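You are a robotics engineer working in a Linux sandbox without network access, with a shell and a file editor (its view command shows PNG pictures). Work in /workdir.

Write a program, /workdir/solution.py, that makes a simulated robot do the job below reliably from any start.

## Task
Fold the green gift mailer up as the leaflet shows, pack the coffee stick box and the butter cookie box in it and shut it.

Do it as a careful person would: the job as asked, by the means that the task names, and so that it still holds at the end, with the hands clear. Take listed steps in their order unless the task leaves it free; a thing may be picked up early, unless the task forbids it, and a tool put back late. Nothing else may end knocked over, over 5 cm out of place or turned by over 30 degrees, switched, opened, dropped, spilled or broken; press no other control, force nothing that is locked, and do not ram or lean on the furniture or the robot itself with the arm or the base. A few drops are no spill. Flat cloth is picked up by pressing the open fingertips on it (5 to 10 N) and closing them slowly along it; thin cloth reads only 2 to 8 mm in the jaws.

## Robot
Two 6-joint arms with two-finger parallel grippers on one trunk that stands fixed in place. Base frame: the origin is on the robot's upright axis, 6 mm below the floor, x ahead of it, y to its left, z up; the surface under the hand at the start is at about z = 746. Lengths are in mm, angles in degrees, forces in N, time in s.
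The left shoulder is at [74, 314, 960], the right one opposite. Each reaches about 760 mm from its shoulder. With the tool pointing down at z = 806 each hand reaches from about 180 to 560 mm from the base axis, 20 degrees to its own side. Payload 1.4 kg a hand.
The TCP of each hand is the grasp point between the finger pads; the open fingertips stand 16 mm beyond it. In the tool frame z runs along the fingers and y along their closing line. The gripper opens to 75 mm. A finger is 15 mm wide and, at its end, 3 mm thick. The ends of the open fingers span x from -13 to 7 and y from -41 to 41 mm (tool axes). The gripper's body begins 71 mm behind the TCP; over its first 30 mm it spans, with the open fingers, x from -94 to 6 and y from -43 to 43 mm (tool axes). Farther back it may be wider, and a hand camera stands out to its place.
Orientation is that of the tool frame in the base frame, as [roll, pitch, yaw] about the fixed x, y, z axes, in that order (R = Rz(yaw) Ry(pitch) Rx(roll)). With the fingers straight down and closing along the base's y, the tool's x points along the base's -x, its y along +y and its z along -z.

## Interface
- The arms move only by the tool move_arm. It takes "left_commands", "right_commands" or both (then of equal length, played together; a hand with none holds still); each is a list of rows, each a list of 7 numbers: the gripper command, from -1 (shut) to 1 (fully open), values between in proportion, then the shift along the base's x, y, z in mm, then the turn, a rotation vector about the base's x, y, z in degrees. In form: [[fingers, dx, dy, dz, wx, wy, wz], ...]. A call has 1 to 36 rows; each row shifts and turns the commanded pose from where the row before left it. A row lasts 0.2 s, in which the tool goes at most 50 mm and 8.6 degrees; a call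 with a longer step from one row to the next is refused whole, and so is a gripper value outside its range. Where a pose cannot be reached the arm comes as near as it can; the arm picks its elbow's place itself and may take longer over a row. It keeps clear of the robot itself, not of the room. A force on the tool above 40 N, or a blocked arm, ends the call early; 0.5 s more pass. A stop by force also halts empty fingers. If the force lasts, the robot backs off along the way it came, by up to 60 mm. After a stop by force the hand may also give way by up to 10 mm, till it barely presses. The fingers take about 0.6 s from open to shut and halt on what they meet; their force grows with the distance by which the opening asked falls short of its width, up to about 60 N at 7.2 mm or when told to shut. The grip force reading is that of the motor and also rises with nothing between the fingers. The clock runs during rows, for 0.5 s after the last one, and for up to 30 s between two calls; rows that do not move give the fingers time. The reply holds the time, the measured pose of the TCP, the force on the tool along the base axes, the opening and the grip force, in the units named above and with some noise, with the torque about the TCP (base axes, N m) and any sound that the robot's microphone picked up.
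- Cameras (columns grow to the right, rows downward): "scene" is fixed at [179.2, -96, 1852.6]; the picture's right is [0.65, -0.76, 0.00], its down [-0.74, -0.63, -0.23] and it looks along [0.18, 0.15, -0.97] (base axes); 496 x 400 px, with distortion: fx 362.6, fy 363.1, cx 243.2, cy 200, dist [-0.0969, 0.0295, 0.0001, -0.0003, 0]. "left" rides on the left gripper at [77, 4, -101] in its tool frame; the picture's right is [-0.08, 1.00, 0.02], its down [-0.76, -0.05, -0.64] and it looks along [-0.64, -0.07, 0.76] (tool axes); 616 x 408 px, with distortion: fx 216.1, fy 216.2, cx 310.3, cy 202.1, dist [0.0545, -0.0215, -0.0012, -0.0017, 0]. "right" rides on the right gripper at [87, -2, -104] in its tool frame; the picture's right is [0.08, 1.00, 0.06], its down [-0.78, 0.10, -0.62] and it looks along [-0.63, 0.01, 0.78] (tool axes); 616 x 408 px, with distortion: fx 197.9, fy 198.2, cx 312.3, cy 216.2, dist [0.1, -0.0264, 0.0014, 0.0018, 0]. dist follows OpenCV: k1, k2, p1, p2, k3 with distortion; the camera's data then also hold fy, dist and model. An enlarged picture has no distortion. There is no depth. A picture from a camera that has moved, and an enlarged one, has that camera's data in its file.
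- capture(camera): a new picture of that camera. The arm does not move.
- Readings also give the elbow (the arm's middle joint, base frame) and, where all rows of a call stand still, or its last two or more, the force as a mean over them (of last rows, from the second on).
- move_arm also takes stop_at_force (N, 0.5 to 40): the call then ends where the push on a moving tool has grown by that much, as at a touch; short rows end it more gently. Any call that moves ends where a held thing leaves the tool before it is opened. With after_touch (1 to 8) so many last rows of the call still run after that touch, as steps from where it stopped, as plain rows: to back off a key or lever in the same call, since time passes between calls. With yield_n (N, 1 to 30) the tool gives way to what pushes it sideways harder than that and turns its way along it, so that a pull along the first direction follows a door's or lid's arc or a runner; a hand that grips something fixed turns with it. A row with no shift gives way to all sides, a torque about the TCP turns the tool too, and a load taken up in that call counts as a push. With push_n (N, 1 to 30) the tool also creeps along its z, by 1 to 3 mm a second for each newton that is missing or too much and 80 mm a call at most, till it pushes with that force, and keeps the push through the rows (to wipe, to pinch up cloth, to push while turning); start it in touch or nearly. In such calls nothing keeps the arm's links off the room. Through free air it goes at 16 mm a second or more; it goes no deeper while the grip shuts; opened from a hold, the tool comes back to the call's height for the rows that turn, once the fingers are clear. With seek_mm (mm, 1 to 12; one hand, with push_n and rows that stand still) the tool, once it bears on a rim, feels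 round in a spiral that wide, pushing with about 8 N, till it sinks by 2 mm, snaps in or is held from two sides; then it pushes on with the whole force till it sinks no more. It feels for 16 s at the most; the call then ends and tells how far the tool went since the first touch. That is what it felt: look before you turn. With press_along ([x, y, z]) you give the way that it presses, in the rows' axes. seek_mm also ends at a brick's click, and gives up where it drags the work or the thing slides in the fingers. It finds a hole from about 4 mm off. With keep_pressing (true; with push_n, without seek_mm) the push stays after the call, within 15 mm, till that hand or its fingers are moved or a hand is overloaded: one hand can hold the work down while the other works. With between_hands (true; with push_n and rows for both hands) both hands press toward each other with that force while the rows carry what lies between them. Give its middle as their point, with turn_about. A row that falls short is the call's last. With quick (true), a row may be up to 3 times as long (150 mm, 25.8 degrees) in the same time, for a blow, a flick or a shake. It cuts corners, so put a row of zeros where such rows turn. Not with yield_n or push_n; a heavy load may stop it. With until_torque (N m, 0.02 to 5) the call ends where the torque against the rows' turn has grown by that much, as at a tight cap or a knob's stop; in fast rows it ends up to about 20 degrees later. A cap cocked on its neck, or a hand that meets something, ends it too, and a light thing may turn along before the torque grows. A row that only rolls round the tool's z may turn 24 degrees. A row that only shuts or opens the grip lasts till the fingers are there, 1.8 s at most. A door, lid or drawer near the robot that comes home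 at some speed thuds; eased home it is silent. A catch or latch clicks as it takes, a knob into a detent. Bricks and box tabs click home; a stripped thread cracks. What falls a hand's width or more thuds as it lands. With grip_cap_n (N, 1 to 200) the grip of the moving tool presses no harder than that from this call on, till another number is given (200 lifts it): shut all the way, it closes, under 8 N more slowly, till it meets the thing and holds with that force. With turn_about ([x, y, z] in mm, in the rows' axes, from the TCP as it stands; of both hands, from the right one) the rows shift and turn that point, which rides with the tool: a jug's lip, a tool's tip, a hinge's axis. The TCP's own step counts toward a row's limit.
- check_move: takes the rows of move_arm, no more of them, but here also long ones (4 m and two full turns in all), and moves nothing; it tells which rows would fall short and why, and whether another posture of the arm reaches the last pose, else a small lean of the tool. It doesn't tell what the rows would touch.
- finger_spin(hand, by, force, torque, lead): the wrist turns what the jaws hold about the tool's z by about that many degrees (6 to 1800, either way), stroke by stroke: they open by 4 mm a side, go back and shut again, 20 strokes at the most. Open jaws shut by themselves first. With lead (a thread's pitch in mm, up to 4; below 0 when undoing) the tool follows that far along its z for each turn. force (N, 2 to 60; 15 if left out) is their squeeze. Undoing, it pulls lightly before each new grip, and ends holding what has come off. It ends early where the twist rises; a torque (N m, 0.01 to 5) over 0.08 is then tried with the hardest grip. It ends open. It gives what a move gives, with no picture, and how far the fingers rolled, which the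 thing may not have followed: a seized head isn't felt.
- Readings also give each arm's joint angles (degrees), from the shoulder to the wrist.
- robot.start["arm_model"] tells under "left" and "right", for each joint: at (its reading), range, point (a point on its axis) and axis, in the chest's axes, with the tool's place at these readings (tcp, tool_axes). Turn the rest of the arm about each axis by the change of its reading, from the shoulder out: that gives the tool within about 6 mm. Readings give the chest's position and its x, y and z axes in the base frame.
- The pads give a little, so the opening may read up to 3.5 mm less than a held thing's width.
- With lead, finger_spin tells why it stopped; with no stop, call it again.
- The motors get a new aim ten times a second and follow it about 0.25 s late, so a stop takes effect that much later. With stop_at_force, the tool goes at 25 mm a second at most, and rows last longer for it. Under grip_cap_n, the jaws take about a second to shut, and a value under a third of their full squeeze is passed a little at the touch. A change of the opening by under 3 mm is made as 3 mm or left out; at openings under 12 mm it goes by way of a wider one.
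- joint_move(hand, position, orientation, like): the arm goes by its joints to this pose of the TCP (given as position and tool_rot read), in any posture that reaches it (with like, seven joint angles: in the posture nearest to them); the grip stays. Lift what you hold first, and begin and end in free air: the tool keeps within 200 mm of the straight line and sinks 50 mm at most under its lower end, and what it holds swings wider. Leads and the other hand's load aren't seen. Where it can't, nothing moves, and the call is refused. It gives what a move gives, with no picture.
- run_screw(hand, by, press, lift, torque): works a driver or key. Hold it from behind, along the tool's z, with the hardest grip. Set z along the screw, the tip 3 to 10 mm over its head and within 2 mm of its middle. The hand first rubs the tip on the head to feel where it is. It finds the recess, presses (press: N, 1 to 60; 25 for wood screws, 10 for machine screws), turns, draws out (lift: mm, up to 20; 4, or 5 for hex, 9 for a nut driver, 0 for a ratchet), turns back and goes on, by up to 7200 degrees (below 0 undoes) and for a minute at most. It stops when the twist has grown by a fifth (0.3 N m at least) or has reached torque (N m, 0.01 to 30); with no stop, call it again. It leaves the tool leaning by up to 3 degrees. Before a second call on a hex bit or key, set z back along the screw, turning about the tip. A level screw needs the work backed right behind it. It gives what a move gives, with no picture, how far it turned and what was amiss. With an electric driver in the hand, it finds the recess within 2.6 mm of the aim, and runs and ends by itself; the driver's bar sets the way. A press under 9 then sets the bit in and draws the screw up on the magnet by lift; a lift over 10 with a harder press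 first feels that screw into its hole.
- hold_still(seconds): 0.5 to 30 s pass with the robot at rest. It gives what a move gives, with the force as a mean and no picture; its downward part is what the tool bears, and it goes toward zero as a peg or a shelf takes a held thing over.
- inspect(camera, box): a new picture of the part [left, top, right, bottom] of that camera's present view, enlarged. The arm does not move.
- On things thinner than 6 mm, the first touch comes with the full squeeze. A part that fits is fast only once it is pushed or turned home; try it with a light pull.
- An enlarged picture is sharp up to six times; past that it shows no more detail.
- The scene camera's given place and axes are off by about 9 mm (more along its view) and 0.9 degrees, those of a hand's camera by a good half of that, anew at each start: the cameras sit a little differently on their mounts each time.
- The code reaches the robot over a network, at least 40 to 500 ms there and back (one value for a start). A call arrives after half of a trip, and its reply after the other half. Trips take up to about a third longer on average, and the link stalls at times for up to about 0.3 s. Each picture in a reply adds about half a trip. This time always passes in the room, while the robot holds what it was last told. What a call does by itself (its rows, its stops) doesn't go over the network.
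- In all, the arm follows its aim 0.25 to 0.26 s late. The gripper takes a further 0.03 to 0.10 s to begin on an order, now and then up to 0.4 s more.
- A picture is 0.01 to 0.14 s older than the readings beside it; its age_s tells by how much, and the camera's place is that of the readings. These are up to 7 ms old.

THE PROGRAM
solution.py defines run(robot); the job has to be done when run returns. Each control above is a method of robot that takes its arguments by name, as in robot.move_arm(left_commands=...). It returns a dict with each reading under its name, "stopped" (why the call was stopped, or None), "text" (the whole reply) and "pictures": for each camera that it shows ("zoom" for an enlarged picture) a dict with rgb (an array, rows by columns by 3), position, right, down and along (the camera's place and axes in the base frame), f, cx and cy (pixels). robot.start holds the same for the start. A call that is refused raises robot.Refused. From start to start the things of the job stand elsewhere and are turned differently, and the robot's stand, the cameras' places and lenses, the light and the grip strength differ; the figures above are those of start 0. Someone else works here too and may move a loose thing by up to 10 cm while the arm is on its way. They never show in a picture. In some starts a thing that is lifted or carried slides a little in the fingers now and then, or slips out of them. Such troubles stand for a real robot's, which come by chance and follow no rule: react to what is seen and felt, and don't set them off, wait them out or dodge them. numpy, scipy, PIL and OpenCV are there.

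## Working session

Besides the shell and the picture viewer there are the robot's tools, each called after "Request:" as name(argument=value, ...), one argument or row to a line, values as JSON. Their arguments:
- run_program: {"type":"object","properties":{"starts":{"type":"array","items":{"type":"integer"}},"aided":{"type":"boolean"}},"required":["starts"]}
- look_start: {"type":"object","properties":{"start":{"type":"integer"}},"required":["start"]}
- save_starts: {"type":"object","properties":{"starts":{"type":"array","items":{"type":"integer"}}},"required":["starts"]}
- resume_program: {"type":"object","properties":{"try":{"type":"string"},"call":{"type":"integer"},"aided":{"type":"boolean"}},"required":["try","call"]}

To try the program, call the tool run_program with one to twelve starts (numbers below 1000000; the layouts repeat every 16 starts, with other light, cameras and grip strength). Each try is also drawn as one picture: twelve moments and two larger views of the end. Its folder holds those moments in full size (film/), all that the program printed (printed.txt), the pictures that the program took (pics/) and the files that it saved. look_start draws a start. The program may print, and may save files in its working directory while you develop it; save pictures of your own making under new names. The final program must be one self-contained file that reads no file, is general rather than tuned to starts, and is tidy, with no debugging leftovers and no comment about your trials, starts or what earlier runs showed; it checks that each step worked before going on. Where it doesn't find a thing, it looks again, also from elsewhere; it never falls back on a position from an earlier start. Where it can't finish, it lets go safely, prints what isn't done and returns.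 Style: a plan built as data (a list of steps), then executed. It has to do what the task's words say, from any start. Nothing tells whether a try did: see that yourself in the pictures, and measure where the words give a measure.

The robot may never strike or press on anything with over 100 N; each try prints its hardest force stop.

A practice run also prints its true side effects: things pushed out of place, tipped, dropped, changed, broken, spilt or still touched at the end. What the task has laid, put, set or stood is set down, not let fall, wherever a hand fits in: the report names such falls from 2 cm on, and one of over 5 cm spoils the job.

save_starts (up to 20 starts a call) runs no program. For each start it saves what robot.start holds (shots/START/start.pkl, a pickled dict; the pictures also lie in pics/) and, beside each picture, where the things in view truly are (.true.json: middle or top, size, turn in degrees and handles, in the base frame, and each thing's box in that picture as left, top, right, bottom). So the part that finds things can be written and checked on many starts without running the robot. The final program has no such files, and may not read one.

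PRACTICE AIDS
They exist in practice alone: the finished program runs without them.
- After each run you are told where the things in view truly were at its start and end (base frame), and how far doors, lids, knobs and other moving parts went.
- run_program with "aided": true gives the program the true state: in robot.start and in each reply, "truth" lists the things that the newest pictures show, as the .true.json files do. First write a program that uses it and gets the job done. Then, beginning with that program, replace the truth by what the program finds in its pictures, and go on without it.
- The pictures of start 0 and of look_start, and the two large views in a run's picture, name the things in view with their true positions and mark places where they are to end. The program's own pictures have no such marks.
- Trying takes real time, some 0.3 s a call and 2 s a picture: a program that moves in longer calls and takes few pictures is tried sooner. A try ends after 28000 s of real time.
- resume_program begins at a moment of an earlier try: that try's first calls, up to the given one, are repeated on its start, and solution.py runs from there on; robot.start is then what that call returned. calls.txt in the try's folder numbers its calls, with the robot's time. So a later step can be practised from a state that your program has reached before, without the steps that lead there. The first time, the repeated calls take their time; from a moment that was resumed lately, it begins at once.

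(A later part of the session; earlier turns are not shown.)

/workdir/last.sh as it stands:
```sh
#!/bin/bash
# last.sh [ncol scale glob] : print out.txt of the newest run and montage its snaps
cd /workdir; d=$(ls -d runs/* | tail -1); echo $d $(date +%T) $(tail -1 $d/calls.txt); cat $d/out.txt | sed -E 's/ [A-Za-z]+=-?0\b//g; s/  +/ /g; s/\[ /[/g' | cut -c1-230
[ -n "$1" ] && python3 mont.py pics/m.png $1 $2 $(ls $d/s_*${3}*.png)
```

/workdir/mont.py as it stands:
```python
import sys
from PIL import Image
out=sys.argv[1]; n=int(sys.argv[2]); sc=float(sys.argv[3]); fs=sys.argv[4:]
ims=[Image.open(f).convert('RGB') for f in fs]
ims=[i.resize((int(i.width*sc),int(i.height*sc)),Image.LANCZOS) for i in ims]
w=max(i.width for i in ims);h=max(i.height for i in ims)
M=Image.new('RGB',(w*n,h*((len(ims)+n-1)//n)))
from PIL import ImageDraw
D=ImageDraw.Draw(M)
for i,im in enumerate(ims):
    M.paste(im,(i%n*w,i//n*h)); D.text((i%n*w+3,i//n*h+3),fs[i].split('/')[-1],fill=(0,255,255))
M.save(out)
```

Request:
resume_program(
  try="021_start15",
  call=108,
  aided=true,
)

```text
start 15: the program ran to its end; ended at 157 s after 18 calls; force stops 0; side effects: the hand isn't clear of gift mailer; picture: runs/022_start15/film.png
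truly, at the start (base frame, mm): green gift mailer middle [372.0, 36.0, 750.0], turned -97.0 degrees; coffee stick box middle [484.0, 309.0, 758.0], turned -63.0 degrees; green gift mailer inside top [376.0, 35.0, 752.0], turned -97.0 degrees; butter cookie box middle [377.0, -385.0, 758.0], turned -45.0 degrees; green gift mailer right wall top middle [353.0, -118.0, 750.0], turned to 0.0 degrees (shut 90.0, open 0.0); green gift mailer right outer wall middle [357.0, -83.0, 750.0], turned to -0.0 degrees (shut 90.0, open 0.0); green gift mailer right front ear middle [275.0, -62.0, 750.0], turned to -0.0 degrees (shut 90.0, open 0.0); green gift mailer right inner wall middle [349.0, -152.0, 750.0], turned to 0.0 degrees (shut 90.0, open 0.0); green gift mailer right back ear middle [442.0, -83.0, 750.0], turned to 0.0 degrees (shut 90.0, open 0.0); green gift mailer front wall middle [287.0, 46.0, 750.0], turned to 0.0 degrees (shut 90.0, open 0.0); green gift mailer back wall middle [457.0, 25.0, 750.0], turned to -0.0 degrees (shut 90.0, open 0.0); green gift mailer right lid wing middle [528.0, -84.0, 750.0], turned to 0.0 degrees (shut 90.0, open 0.0); green gift mailer left front ear middle [302.0, 154.0, 750.0], turned to -0.0 degrees (shut 90.0, open 0.0); green gift mailer lid middle [540.0, 15.0, 750.0], turned to -0.0 degrees (shut 90.0, open 0.0); green gift mailer left outer wall middle [386.0, 155.0, 750.0], turned to -0.0 degrees (shut 90.0, open 0.0); green gift mailer left inner wall middle [395.0, 223.0, 750.0], turned to 0.0 degrees (shut 90.0, open 0.0)
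truly, at the end (base frame, mm): green gift mailer middle [373.0, 36.0, 750.0], turned -96.0 degrees; coffee stick box middle [484.0, 309.0, 758.0], turned -63.0 degrees; green gift mailer inside top [377.0, 35.0, 752.0], turned -96.0 degrees; butter cookie box middle [377.0, -385.0, 758.0], turned -45.0 degrees; green gift mailer front wall middle [289.0, 45.0, 750.0], turned to 0.0 degrees (shut 90.0, open 0.0); green gift mailer back wall middle [459.0, 26.0, 750.0], turned to 0.0 degrees (shut 90.0, open 0.0); green gift mailer right back ear middle [448.0, -53.0, 774.0], turned to 101.8 degrees (shut 90.0, open 0.0); green gift mailer right front ear middle [278.0, -63.0, 750.0], turned to 0.0 degrees (shut 90.0, open 0.0); green gift mailer right outer wall middle [360.0, -84.0, 750.0], turned to 0.0 degrees (shut 90.0, open 0.0); green gift mailer lid middle [542.0, 17.0, 750.0], turned to 0.0 degrees (shut 90.0, open 0.0); green gift mailer left back ear middle [469.0, 134.0, 750.0], turned to 0.0 degrees (shut 90.0, open 0.0); green gift mailer left outer wall middle [386.0, 155.0, 750.0], turned to 0.0 degrees (shut 90.0, open 0.0); green gift mailer left front ear middle [302.0, 153.0, 750.0], turned to 0.0 degrees (shut 90.0, open 0.0); green gift mailer right wall top middle [357.0, -118.0, 750.0], turned to -0.0 degrees (shut 90.0, open 0.0); green gift mailer right lid wing middle [531.0, -82.0, 750.0], turned to 0.0 degrees (shut 90.0, open 0.0); green gift mailer left lid wing middle [553.0, 117.0, 750.0], turned to 0.0 degrees (shut 90.0, open 0.0)
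truly, parts that move: green gift mailer right wall top turns from 90 (shut) to 0 (open) degrees: 0 at the start, 0 to 0 on the way, -0 at the end; green gift mailer right outer wall turns from 90 (shut) to 0 (open) degrees: -0 at the start, -0 to -0 on the way, 0 at the end; green gift mailer right front ear turns from 90 (shut) to 0 (open) degrees: -0 at the start, -0 to -0 on the way, 0 at the end; green gift mailer right inner wall turns from 90 (shut) to 0 (open) degrees: 0 at the start, 0 to 0 on the way, -0 at the end; green gift mailer right back ear turns from 90 (shut) to 0 (open) degrees: 0 at the start, 0 to 172 on the way, 101.8 at the end; green gift mailer front wall turns from 90 (shut) to 0 (open) degrees: 0 at the start, 0 to 0 on the way, 0 at the end; green gift mailer back wall turns from 90 (shut) to 0 (open) degrees: -0 at the start, -0 to -0 on the way, 0 at the end; green gift mailer right lid wing turns from 90 (shut) to 0 (open) degrees: 0 at the start, 0 to 0 on the way, 0 at the end
```

```bash
cd /workdir && ./last.sh 5 0.4
```

```text
runs/022_start15 14:54:51 126 156.5 s move_arm
[18] NOTE stopped in row 8 (left hand): the arm was blocked (hand on something outside); the commanded pose is now the measured one {'stops so far': 1, 'stopped in row 8 (left hand)': 'the arm was blocked (hand on something outsid
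[18] Traceback (most recent call last):
 File "solution.py", line 986, in run
 try: main(Spy(robot))
 ~~~~^^^^^^^^^^^^
 File "solution.py", line 1029, in main
 job.pry(side,h,62.6,attitude(-Y,15,-X,8),9,35,70); peek(job,'pried')
 ~~~~~~~^^^^^^^^^^^^^^^^^^^^^^^^^^^^^^^^^^^^^^^^^^
 File "solution.py", line 872, in pry
 self.move(side, [self.at(edge - 2 * hinge.out, R, force=f, tip=tip) for f in (-2 * Z, -push * hinge.out - 4 * Z)], 3)
 ~~~~~~~~~^^^^^^^^^^^^^^^^^^^^^^^^^^^^^^^^^^^^^^^^^^^^^^^^^^^^^^^^^^^^^^^^^^^^^^^^^^^^^^^^^^^^^^^^^^^^^^^^^^^^^^^^^^^^
 File "solution.py", line 825, in move
 self.body.move(speed, **options, **ways)
 ~~~~~~~~~~~~~~^^^^^^^^^^^^^^^^^^^^^^^^^^
 File "solution.py", line 536, in move
 self.play({side: path[1:] for side, path in paths.items()}, **({"grip_cap_n": squeeze} if squeeze else {}))
 ~~~~~~~~~^^^^^^^^^^^^^^^^^^^^^^^^^^^^^^^^^^^^^^^^^^^^^^^^^^^^^^^^^^^^^^^^^^^^^^^^^^^^^^^^^^^^^^^^^^^^^^^^^^
 File "solution.py", line 520, in play
 raise Trouble(f"a move ended early: {reply['stopped'] or short[0]}")
<run_path>.Trouble: a move ended early: stopped in row 8 (left hand): the arm was blocked (hand on something outside); the commanded pose is now the measured one

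[18] END real 68ls: cannot access 'runs/022_start15/s_**.png': No such file or directory
Traceback (most recent call last):
  File "/workdir/mont.py", line 6, in <module>
    w=max(i.width for i in ims);h=max(i.height for i in ims)
ValueError: max() iterable argument is empty
```

```bash
cd /workdir && cat mk.sh last.sh && wc dev/*.py && cat dev/base.py dev/vision.py
```

```text
#!/bin/bash
# mk.sh EXPERIMENT [checkpoint.pkl]
cd /workdir
{ for f in $(cat dev/ORDER); do cat dev/$f.py; done; cat dev/devtools.py; if [ -n "$2" ]; then echo "CK='$(base64 -w0 $2)'"; else echo "CK=None"; fi; cat dev/$1.py; } > solution.py
python3 -m py_compile solution.py
#!/bin/bash
# last.sh [ncol scale glob] : print out.txt of the newest run and montage its snaps
cd /workdir; d=$(ls -d runs/* | tail -1); echo $d $(date +%T) $(tail -1 $d/calls.txt); cat $d/out.txt | sed -E 's/ [A-Za-z]+=-?0\b//g; s/  +/ /g; s/\[ /[/g' | cut -c1-230
[ -n "$1" ] && python3 mont.py pics/m.png $1 $2 $(ls $d/s_*${3}*.png)
  235  1311 11010 dev/arms.py
  111   441  3548 dev/base.py
  175  1138  8874 dev/calib.py
   18    55  1056 dev/dbg.py
  100   371  5763 dev/devtools.py
   24    45  1060 dev/e1.py
   20    47  1028 dev/e2.py
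   16    36   669 dev/e3.py
   23    47  1545 dev/e4.py
   33    88  2415 dev/e5.py
   21    75  1256 dev/e6.py
   16    52   957 dev/e7.py
   21    41  1312 dev/e8.py
  158  1012  8012 dev/fold.py
   11    36   602 dev/off.py
   60   208  3303 dev/simple.py
  241  1600 12113 dev/vision.py
 1283  6603 64523 total
import math
import numpy as np
import cv2
from scipy.spatial.transform import Rotation as Rot

SIDES = ("left", "right")
X, Y, Z = np.eye(3)


def vec(*v):
    return np.array(v, float)


def sin(degrees):
    return math.sin(math.radians(degrees))


def cos(degrees):
    return math.cos(math.radians(degrees))


def unit(v):
    v = np.asarray(v, float)
    return v / np.linalg.norm(v)


def cross(a, b):
    return np.array([a[1] * b[2] - a[2] * b[1], a[2] * b[0] - a[0] * b[2], a[0] * b[1] - a[1] * b[0]])


def turn(v):
    """Rotation matrix of a rotation vector in degrees."""
    return cv2.Rodrigues(np.radians(np.asarray(v, float)))[0]


def turn_of(R):
    """Rotation vector, in degrees, of a rotation matrix."""
    return np.degrees(Rot.from_matrix(R).as_rotvec())


def pose(R=None, p=(0, 0, 0)):
    T = np.eye(4)
    if R is not None:
        T[:3, :3] = R
    T[:3, 3] = p
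    return T


def inv(T):
    return pose(T[:3, :3].T, -T[:3, :3].T @ T[:3, 3])


def apply(T, points):
    return np.asarray(points, float) @ T[:3, :3].T + T[:3, 3]


def about(point, axis, degrees):
    """The motion that turns about an axis through a point."""
    R = turn(np.asarray(axis, float) * degrees)
    return pose(R, np.asarray(point, float) - R @ np.asarray(point, float))


def axes(z, x):
    """Tool axes with the fingers along z and the camera's side toward x."""
    z = unit(z)
    x = unit(np.asarray(x, float) - z * np.dot(x, z))
    return np.column_stack([x, cross(z, x), z])


class Chain:
    """Forward and inverse kinematics of one arm."""
    USED = [0, 1, 3, 4, 5, 6]

    def __init__(self, start, side):
        model = start["arm_model"][side]
        self.chest = pose(np.array(start["chest axes"], float).T, start["chest position"])
        self.at = np.array(model["at"])[self.USED]
        self.low, self.high = (np.array(model["range"])[self.USED] + (1, -1)).T
        self.point = np.array(model["point"])[self.USED]
        self.axis = np.array([unit(model["axis"][i]) for i in self.USED])
        self.tool = pose(Rot.from_matrix(np.array(model["tool_axes"]).T).as_matrix(), model["tcp"])

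    def forward(self, q):
        """The tool's pose, and a point on each joint's axis and its direction."""
        T, points, directions = self.chest, [], []
        for point, axis, change in zip(self.point, self.axis, q - self.at):
            points.append(T[:3, :3] @ point + T[:3, 3])
            directions.append(T[:3, :3] @ axis)
            T = T @ about(point, axis, change)
        return T @ self.tool, np.array(points), np.array(directions)

    def jacobian(self, q):
        """The tool's pose and its change (mm, degrees) for a degree of each joint."""
        T, points, directions = self.forward(q)
        return T, np.vstack([np.radians(np.cross(directions, T[:3, 3] - points)).T, directions.T])

    def solve(self, goal, q):
        """Joint angles near q for a pose, and by how much they miss it."""
        weight = vec(1, 1, 1, 3, 3, 3)
        for _ in range(40):
            T, J = self.jacobian(q)
            miss = np.r_[goal[:3, 3] - T[:3, 3], turn_of(goal[:3, :3] @ T[:3, :3].T)] * weight
            if np.linalg.norm(miss) < 0.05:
                break
            J = J * weight[:, None]
            step = np.linalg.solve(J.T @ J + 0.02 * np.eye(6), J.T @ miss)
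            moved = np.clip(q + step * min(1, 25 / np.abs(step).max()), self.low, self.high)
            if np.abs(moved - q).max() < 1e-3:
                break
            q = moved
        return q, np.linalg.norm(miss)


# ---------------------------------------------------------------- the mailer's shape
# The mailer's frame lies in the middle plane of its floor: x toward the lid, y to the left, z up.

HALF = 1.5


class Panel:
    """A stiff piece of the blank: its outline, which of its edges are cut, and its crease."""

    def __init__(self, parent, pivot, axis, outline, creases, more_edges=()):
        self.parent, self.pivot, self.axis = parent, vec(*pivot, 0), vec(*axis, 0)
        self.outline = np.array([(x, y, 0) for x, y in outline], float)
        ends = np.roll(self.outline, -1, 0)
        sense = np.sign(np.cross(self.outline, ends)[:, 2].sum())
        self.outward = np.array([sense * unit(cross(b - a, Z)) for a, b in zip(self.outline, ends)])
        self.limit = (self.outward * self.outline).sum(1)
        points, normals, cut = [], [], []
        for i, (a, b) in enumerate(zip(self.outline, ends)):
            count = int(np.linalg.norm(b - a) / 5)
            points += [a + (b - a) * (k + 0.5) / count for k in range(count)]
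            normals += [self.outward[i]] * count
            cut += [i not in creases] * count
        self.points, self.normals, self.cut = np.array(points), np.array(normals), np.array(cut)


def make_panels():
    def both(half):
        return half + [(x, -y) for x, y in reversed(half)]

    panels = {
        "floor": Panel(None, (0, 0), (1, 0), both([(-54, 88), (54, 88)]), (0, 1, 2, 3)),
        "front": Panel("floor", (-54, 0), (0, 1), both([(-116.6, 85.2), (-54, 85.2)]), (0, 1, 2)),
        "back": Panel("floor", (54, 0), (0, -1), both([(54, 85.2), (117, 85.2)]), (0, 1, 2, 3)),
        "lid": Panel("back", (117, 0), (0, -1), both([(117, 76.5), (221.4, 76.5)]), (0, 1, 2, 3)),
        "tuck": Panel("lid", (221.4, 0), (0, -1), both([(221.4, 72.2), (254, 72.2), (263, 70.4), (270.5, 65.5),
                                                       (275.5, 58), (277.3, 49.5)]), (11,)),
    }
    for side, s in zip(SIDES, (1, -1)):
        def add(name, parent, crease, outline, creases):
            panels[f"{side} {name}"] = Panel(parent, (0, s * crease), (s, 0), [(x, s * y) for x, y in outline], creases)

        ear = [(56.8, 85), (56.8, 130.5), (60.5, 134.3), (99, 134.3), (113, 110), (115, 85)]
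        add("front ear", "front", 85, [(-x, y) for x, y in ear], (5,))
        add("back ear", "back", 85, ear, (5,))
        add("outer", "floor", 88, [(-55, 88), (-55, 151.2), (55, 151.2), (55, 88)], (1, 3))
        add("top", f"{side} outer", 151.2, [(-51.2, 151.2), (-51, 158.1), (51, 158.1), (51.2, 151.2)], (1, 3))
        add("inner", f"{side} top", 158.1, [(-51, 158.1), (-48, 218.2), (48, 218.2), (51, 158.1)], (3,))
        add("wing", "lid", 76.5, [(118.6, 76.5), (120.5, 86), (124.3, 95), (129.5, 103.3), (136.3, 111), (147, 120.5),
                                  (163, 130.3), (195, 130.3), (214.2, 76.5)], (8,))
    return panels


PANELS = make_panels()
CREASES = [name for name in PANELS if name != "floor"]


def frames(place, angles):
    """For each panel, the pose that takes its points from the flat blank to where they are now."""
    found = {"floor": place}
    for name in CREASES:
        panel = PANELS[name]
        found[name] = found[panel.parent] @ about(panel.pivot, panel.axis, angles.get(name, 0.0))
    return found


def ancestors(name):
    return [] if name == "floor" else [name] + ancestors(PANELS[name].parent)


def hidden(eye, points, owner, placed):
    """Which points lie behind a panel other than their own."""
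    covered = np.zeros(len(points), bool)
    for k, (name, panel) in enumerate(PANELS.items()):
        back = inv(placed[name])
        e, p = apply(back, eye), apply(back, points)
        crossing = (p[:, 2] * np.sign(e[2]) < -0.5) & (owner != k)
        hit = e + (p - e) * (e[2] / np.where(crossing, e[2] - p[:, 2], 1))[:, None]
        covered |= crossing & (hit @ panel.outward.T < panel.limit + 2).all(1)
    return covered


def hand_pieces(opening):
    """The hand as convex pieces, each given by its corners in the tool frame."""
    def block(xs, ys, zs):
        return np.array([(x, y, z) for x in xs for y in ys for z in zs], float)

    pieces = [block((-93, 7), (-40, 40), (-86, -62)), block((-72, -15), (-29, 29), (-180, -86))]
    for s in (1, -1):
        def level(z, x, thickness):
            return block((x, 7), (s * opening / 2, s * (opening / 2 + thickness)), (z,))

        pieces.append(np.vstack([level(16, -5.5, 2.4), level(-10, -28, 7)]))
        pieces.append(np.vstack([level(-10, -28, 7), level(-45, -65, 20), level(-52, -65, 23)]))
        pieces.append(np.vstack([level(-45, -65, 20), level(-53, -92, 23), level(-66, -92, 23)]))
    return pieces


# ---------------------------------------------------------------- seeing

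class View:
    """A picture with its lens; `place` is the camera's pose (x right, y down, z along its view)."""

    def __init__(self, picture):
        self.rgb = np.ascontiguousarray(picture["rgb"], np.uint8)
        self.smooth = cv2.GaussianBlur(self.rgb.astype(np.float32), (0, 0), 0.7)
        self.f = vec(picture["f"], picture.get("fy", picture["f"]))
        self.centre = vec(picture["cx"], picture["cy"]) - PIXEL_MIDDLE
        self.dist = np.array(picture.get("dist", np.zeros(5)), float)
        R = np.column_stack([picture["right"], picture["down"], picture["along"]])
        self.given = pose(Rot.from_matrix(R).as_matrix(), picture["position"])
        self.place = self.given
        self.blocked = np.zeros(self.rgb.shape[:2], np.uint8)

    def lens(self, q):
        """Pixels of points in the camera's frame; those outside its view come out far off the picture."""
        xy = q[..., :2] / np.maximum(q[..., 2:], 1.0)
        x, y = xy[..., 0], xy[..., 1]
        r2 = np.minimum(x * x + y * y, self.widest())
        k1, k2, p1, p2, k3 = self.dist
        radial = 1 + r2 * (k1 + r2 * (k2 + r2 * k3))
        bent = np.stack([x * radial + 2 * p1 * x * y + p2 * (r2 + 2 * x * x),
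                         y * radial + p1 * (r2 + 2 * y * y) + 2 * p2 * x * y], -1)
        return np.where((x * x + y * y < 25)[..., None], bent, np.clip(xy, -50, 50)) * self.f + self.centre

    def widest(self):
        return 1.15 * float(np.sum((np.maximum(self.centre, self.rgb.shape[1::-1] - self.centre) / self.f) ** 2))

    def project(self, points):
        return self.lens(apply(inv(self.place), points))

    def rays(self, pixels):
        """Directions, in the camera's frame, toward these pixels."""
        K = np.array([[self.f[0], 0, self.centre[0]], [0, self.f[1], self.centre[1]], [0, 0, 1]])
        xy = cv2.undistortPoints(np.array(pixels, float).reshape(-1, 1, 2), K, self.dist).reshape(-1, 2)
        return np.column_stack([xy, np.ones(len(xy))])

    def inside(self, pixels, margin=2):
        return ((pixels >= margin) & (pixels <= vec(*self.rgb.shape[1::-1]) - 1 - margin)).all(-1)

    def block(self, pieces, margin):
        """Marks what these convex pieces cover as not to be looked at."""
        mask = np.zeros_like(self.blocked)
        for piece in pieces:
            q = apply(inv(self.place), piece)
            if (q[:, 2] > 10).sum() > 2:
                cv2.fillConvexPoly(mask, cv2.convexHull(np.round(self.lens(q[q[:, 2] > 10])).astype(np.int32)), 1)
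        self.blocked |= cv2.dilate(mask, cv2.getStructuringElement(cv2.MORPH_ELLIPSE, (2 * margin + 1,) * 2))


PIXEL_MIDDLE = 0.5


def sample(image, pixels, how=cv2.INTER_LINEAR):
    pixels = np.asarray(pixels, np.float32)
    return cv2.remap(image, pixels[..., 0], pixels[..., 1], how, borderMode=cv2.BORDER_REPLICATE)


def greenness(rgb):
    r, g, b = (rgb[..., k] + 6.0 for k in range(3))
    return np.log(g) - 0.62 * np.log(r) - 0.38 * np.log(b)


GREEN = 0.2


def edge_matches(view, placed, reach):
    """Pairs the model's visible cut edges with edges of green card in the picture, up to `reach` pixels away.

    Gives the points, their panels, the change of the pixel along the edge's normal for a shift of each point,
    and how far along that normal the picture's edge lies (nan where there is none)."""
    eye = view.place[:3, 3]
    points, outward, faces, owner = [], [], [], []
    for k, (name, panel) in enumerate(PANELS.items()):
        T = placed[name]
        points.append(apply(T, panel.points[panel.cut]))
        outward.append(panel.normals[panel.cut] @ T[:3, :3].T)
        faces.append(np.tile(T[:3, 2] * np.sign(T[:3, 2] @ (eye - T[:3, 3])), (panel.cut.sum(), 1)))
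        owner += [k] * panel.cut.sum()
    points, outward, faces, owner = np.vstack(points), np.vstack(outward), np.vstack(faces), np.array(owner)
    toward = (eye - points) / np.linalg.norm(eye - points, axis=1)[:, None]
    near = points + HALF * faces
    rim = np.where(((outward * toward).sum(1) > 0)[:, None], points - HALF * faces, near)
    pixels = view.project(rim)
    keep = view.inside(pixels, 4) & ((faces * toward).sum(1) > 0.15) & ~hidden(eye, near, owner, placed)
    rim, near, outward, faces, owner, pixels = (a[keep] for a in (rim, near, outward, faces, owner, pixels))
    if not len(rim):
        return rim, owner, rim, np.zeros(0)
    slope = np.stack([view.project(rim + 0.1 * e) - pixels for e in (X, Y, Z)], -1) / 0.1
    along = np.einsum("nij,nj->ni", slope, np.cross(outward, faces))
    normal = np.column_stack([along[:, 1], -along[:, 0]]) / np.linalg.norm(along, axis=1)[:, None]
    normal *= np.sign(np.einsum("ni,nij,nj->n", normal, slope, outward))[:, None]
    thickness = np.clip(np.round(((pixels - view.project(near)) * normal).sum(1)), 0, 10).astype(int)
    steps = np.arange(-reach - 16, reach + 6)
    lines = pixels[:, None] + steps[None, :, None] * normal[:, None]
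    colours = sample(view.smooth, lines)
    free = (sample(view.blocked, lines, cv2.INTER_NEAREST) == 0) & view.inside(lines)
    green = greenness(colours)
    strength = np.zeros(green.shape)
    strength[:, 1:-1] = np.linalg.norm(colours[:, 2:] - colours[:, :-2], axis=2)
    at = np.arange(16, len(steps) - 5)
    rows = np.arange(len(rim))[:, None]
    within = np.minimum(green[rows, at - 3 - thickness[:, None]], green[rows, at - 5 - thickness[:, None]])
    beyond = np.maximum(green[:, at + 3], green[:, at + 5])
    good = ((within > GREEN) & (beyond < GREEN) & free[:, at - 3] & free[:, at + 3] & (strength[:, at] > 12)
            & (strength[:, at] >= strength[:, at - 1]) & (strength[:, at] > strength[:, at + 1]))
    score = good * strength[:, at] * np.exp(-0.5 * (steps[at] / (0.6 * reach)) ** 2)
    best, rows = at[score.argmax(1)], rows[:, 0]
    a, b, c = (strength[rows, best + k] for k in (-1, 0, 1))
    offset = steps[best] + 0.5 * (a - c) / np.minimum(a - 2 * b + c, -1e-6)
    return rim, owner, np.einsum("ni,nij->nj", normal, slope), np.where(score.max(1) > 0, offset, np.nan)


def nudged(T, twist):
    """A pose shifted (mm) and turned about its own origin (degrees), along the base's axes."""
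    return pose(turn(twist[3:]) @ T[:3, :3], T[:3, 3] + twist[:3])


def twist_between(a, b):
    return np.r_[b[:3, 3] - a[:3, 3], turn_of(b[:3, :3] @ a[:3, :3].T)]


def twist_rows(points, origin, gradient):
    return np.hstack([gradient, np.radians(np.cross(points - origin, gradient))])


def fit_camera(view, placed, spread, reaches=(30, 20, 12, 8, 5, 3, 3)):
    """Moves the camera till the model's edges lie on the picture's. Gives the share that fit, and the certainty."""
    prior, firm = view.place, np.diag(1 / np.asarray(spread, float) ** 2)
    for reach in reaches:
        points, _, gradient, offset = edge_matches(view, placed, reach)
        found = np.isfinite(offset)
        J, r = -twist_rows(points[found], view.place[:3, 3], gradient[found]), offset[found]
        step = np.zeros(6)
        for _ in range(4):
            w = 1 / (1 + ((r - J @ step) / (0.25 * reach)) ** 2) ** 2
            certainty = (J.T * w) @ J
            step = np.linalg.solve(certainty + firm, (J.T * w) @ r + firm @ twist_between(view.place, prior))
        view.place = nudged(view.place, step)
    return (np.abs(r - J @ step) < 1).sum() / max(len(offset), 30), certainty
```

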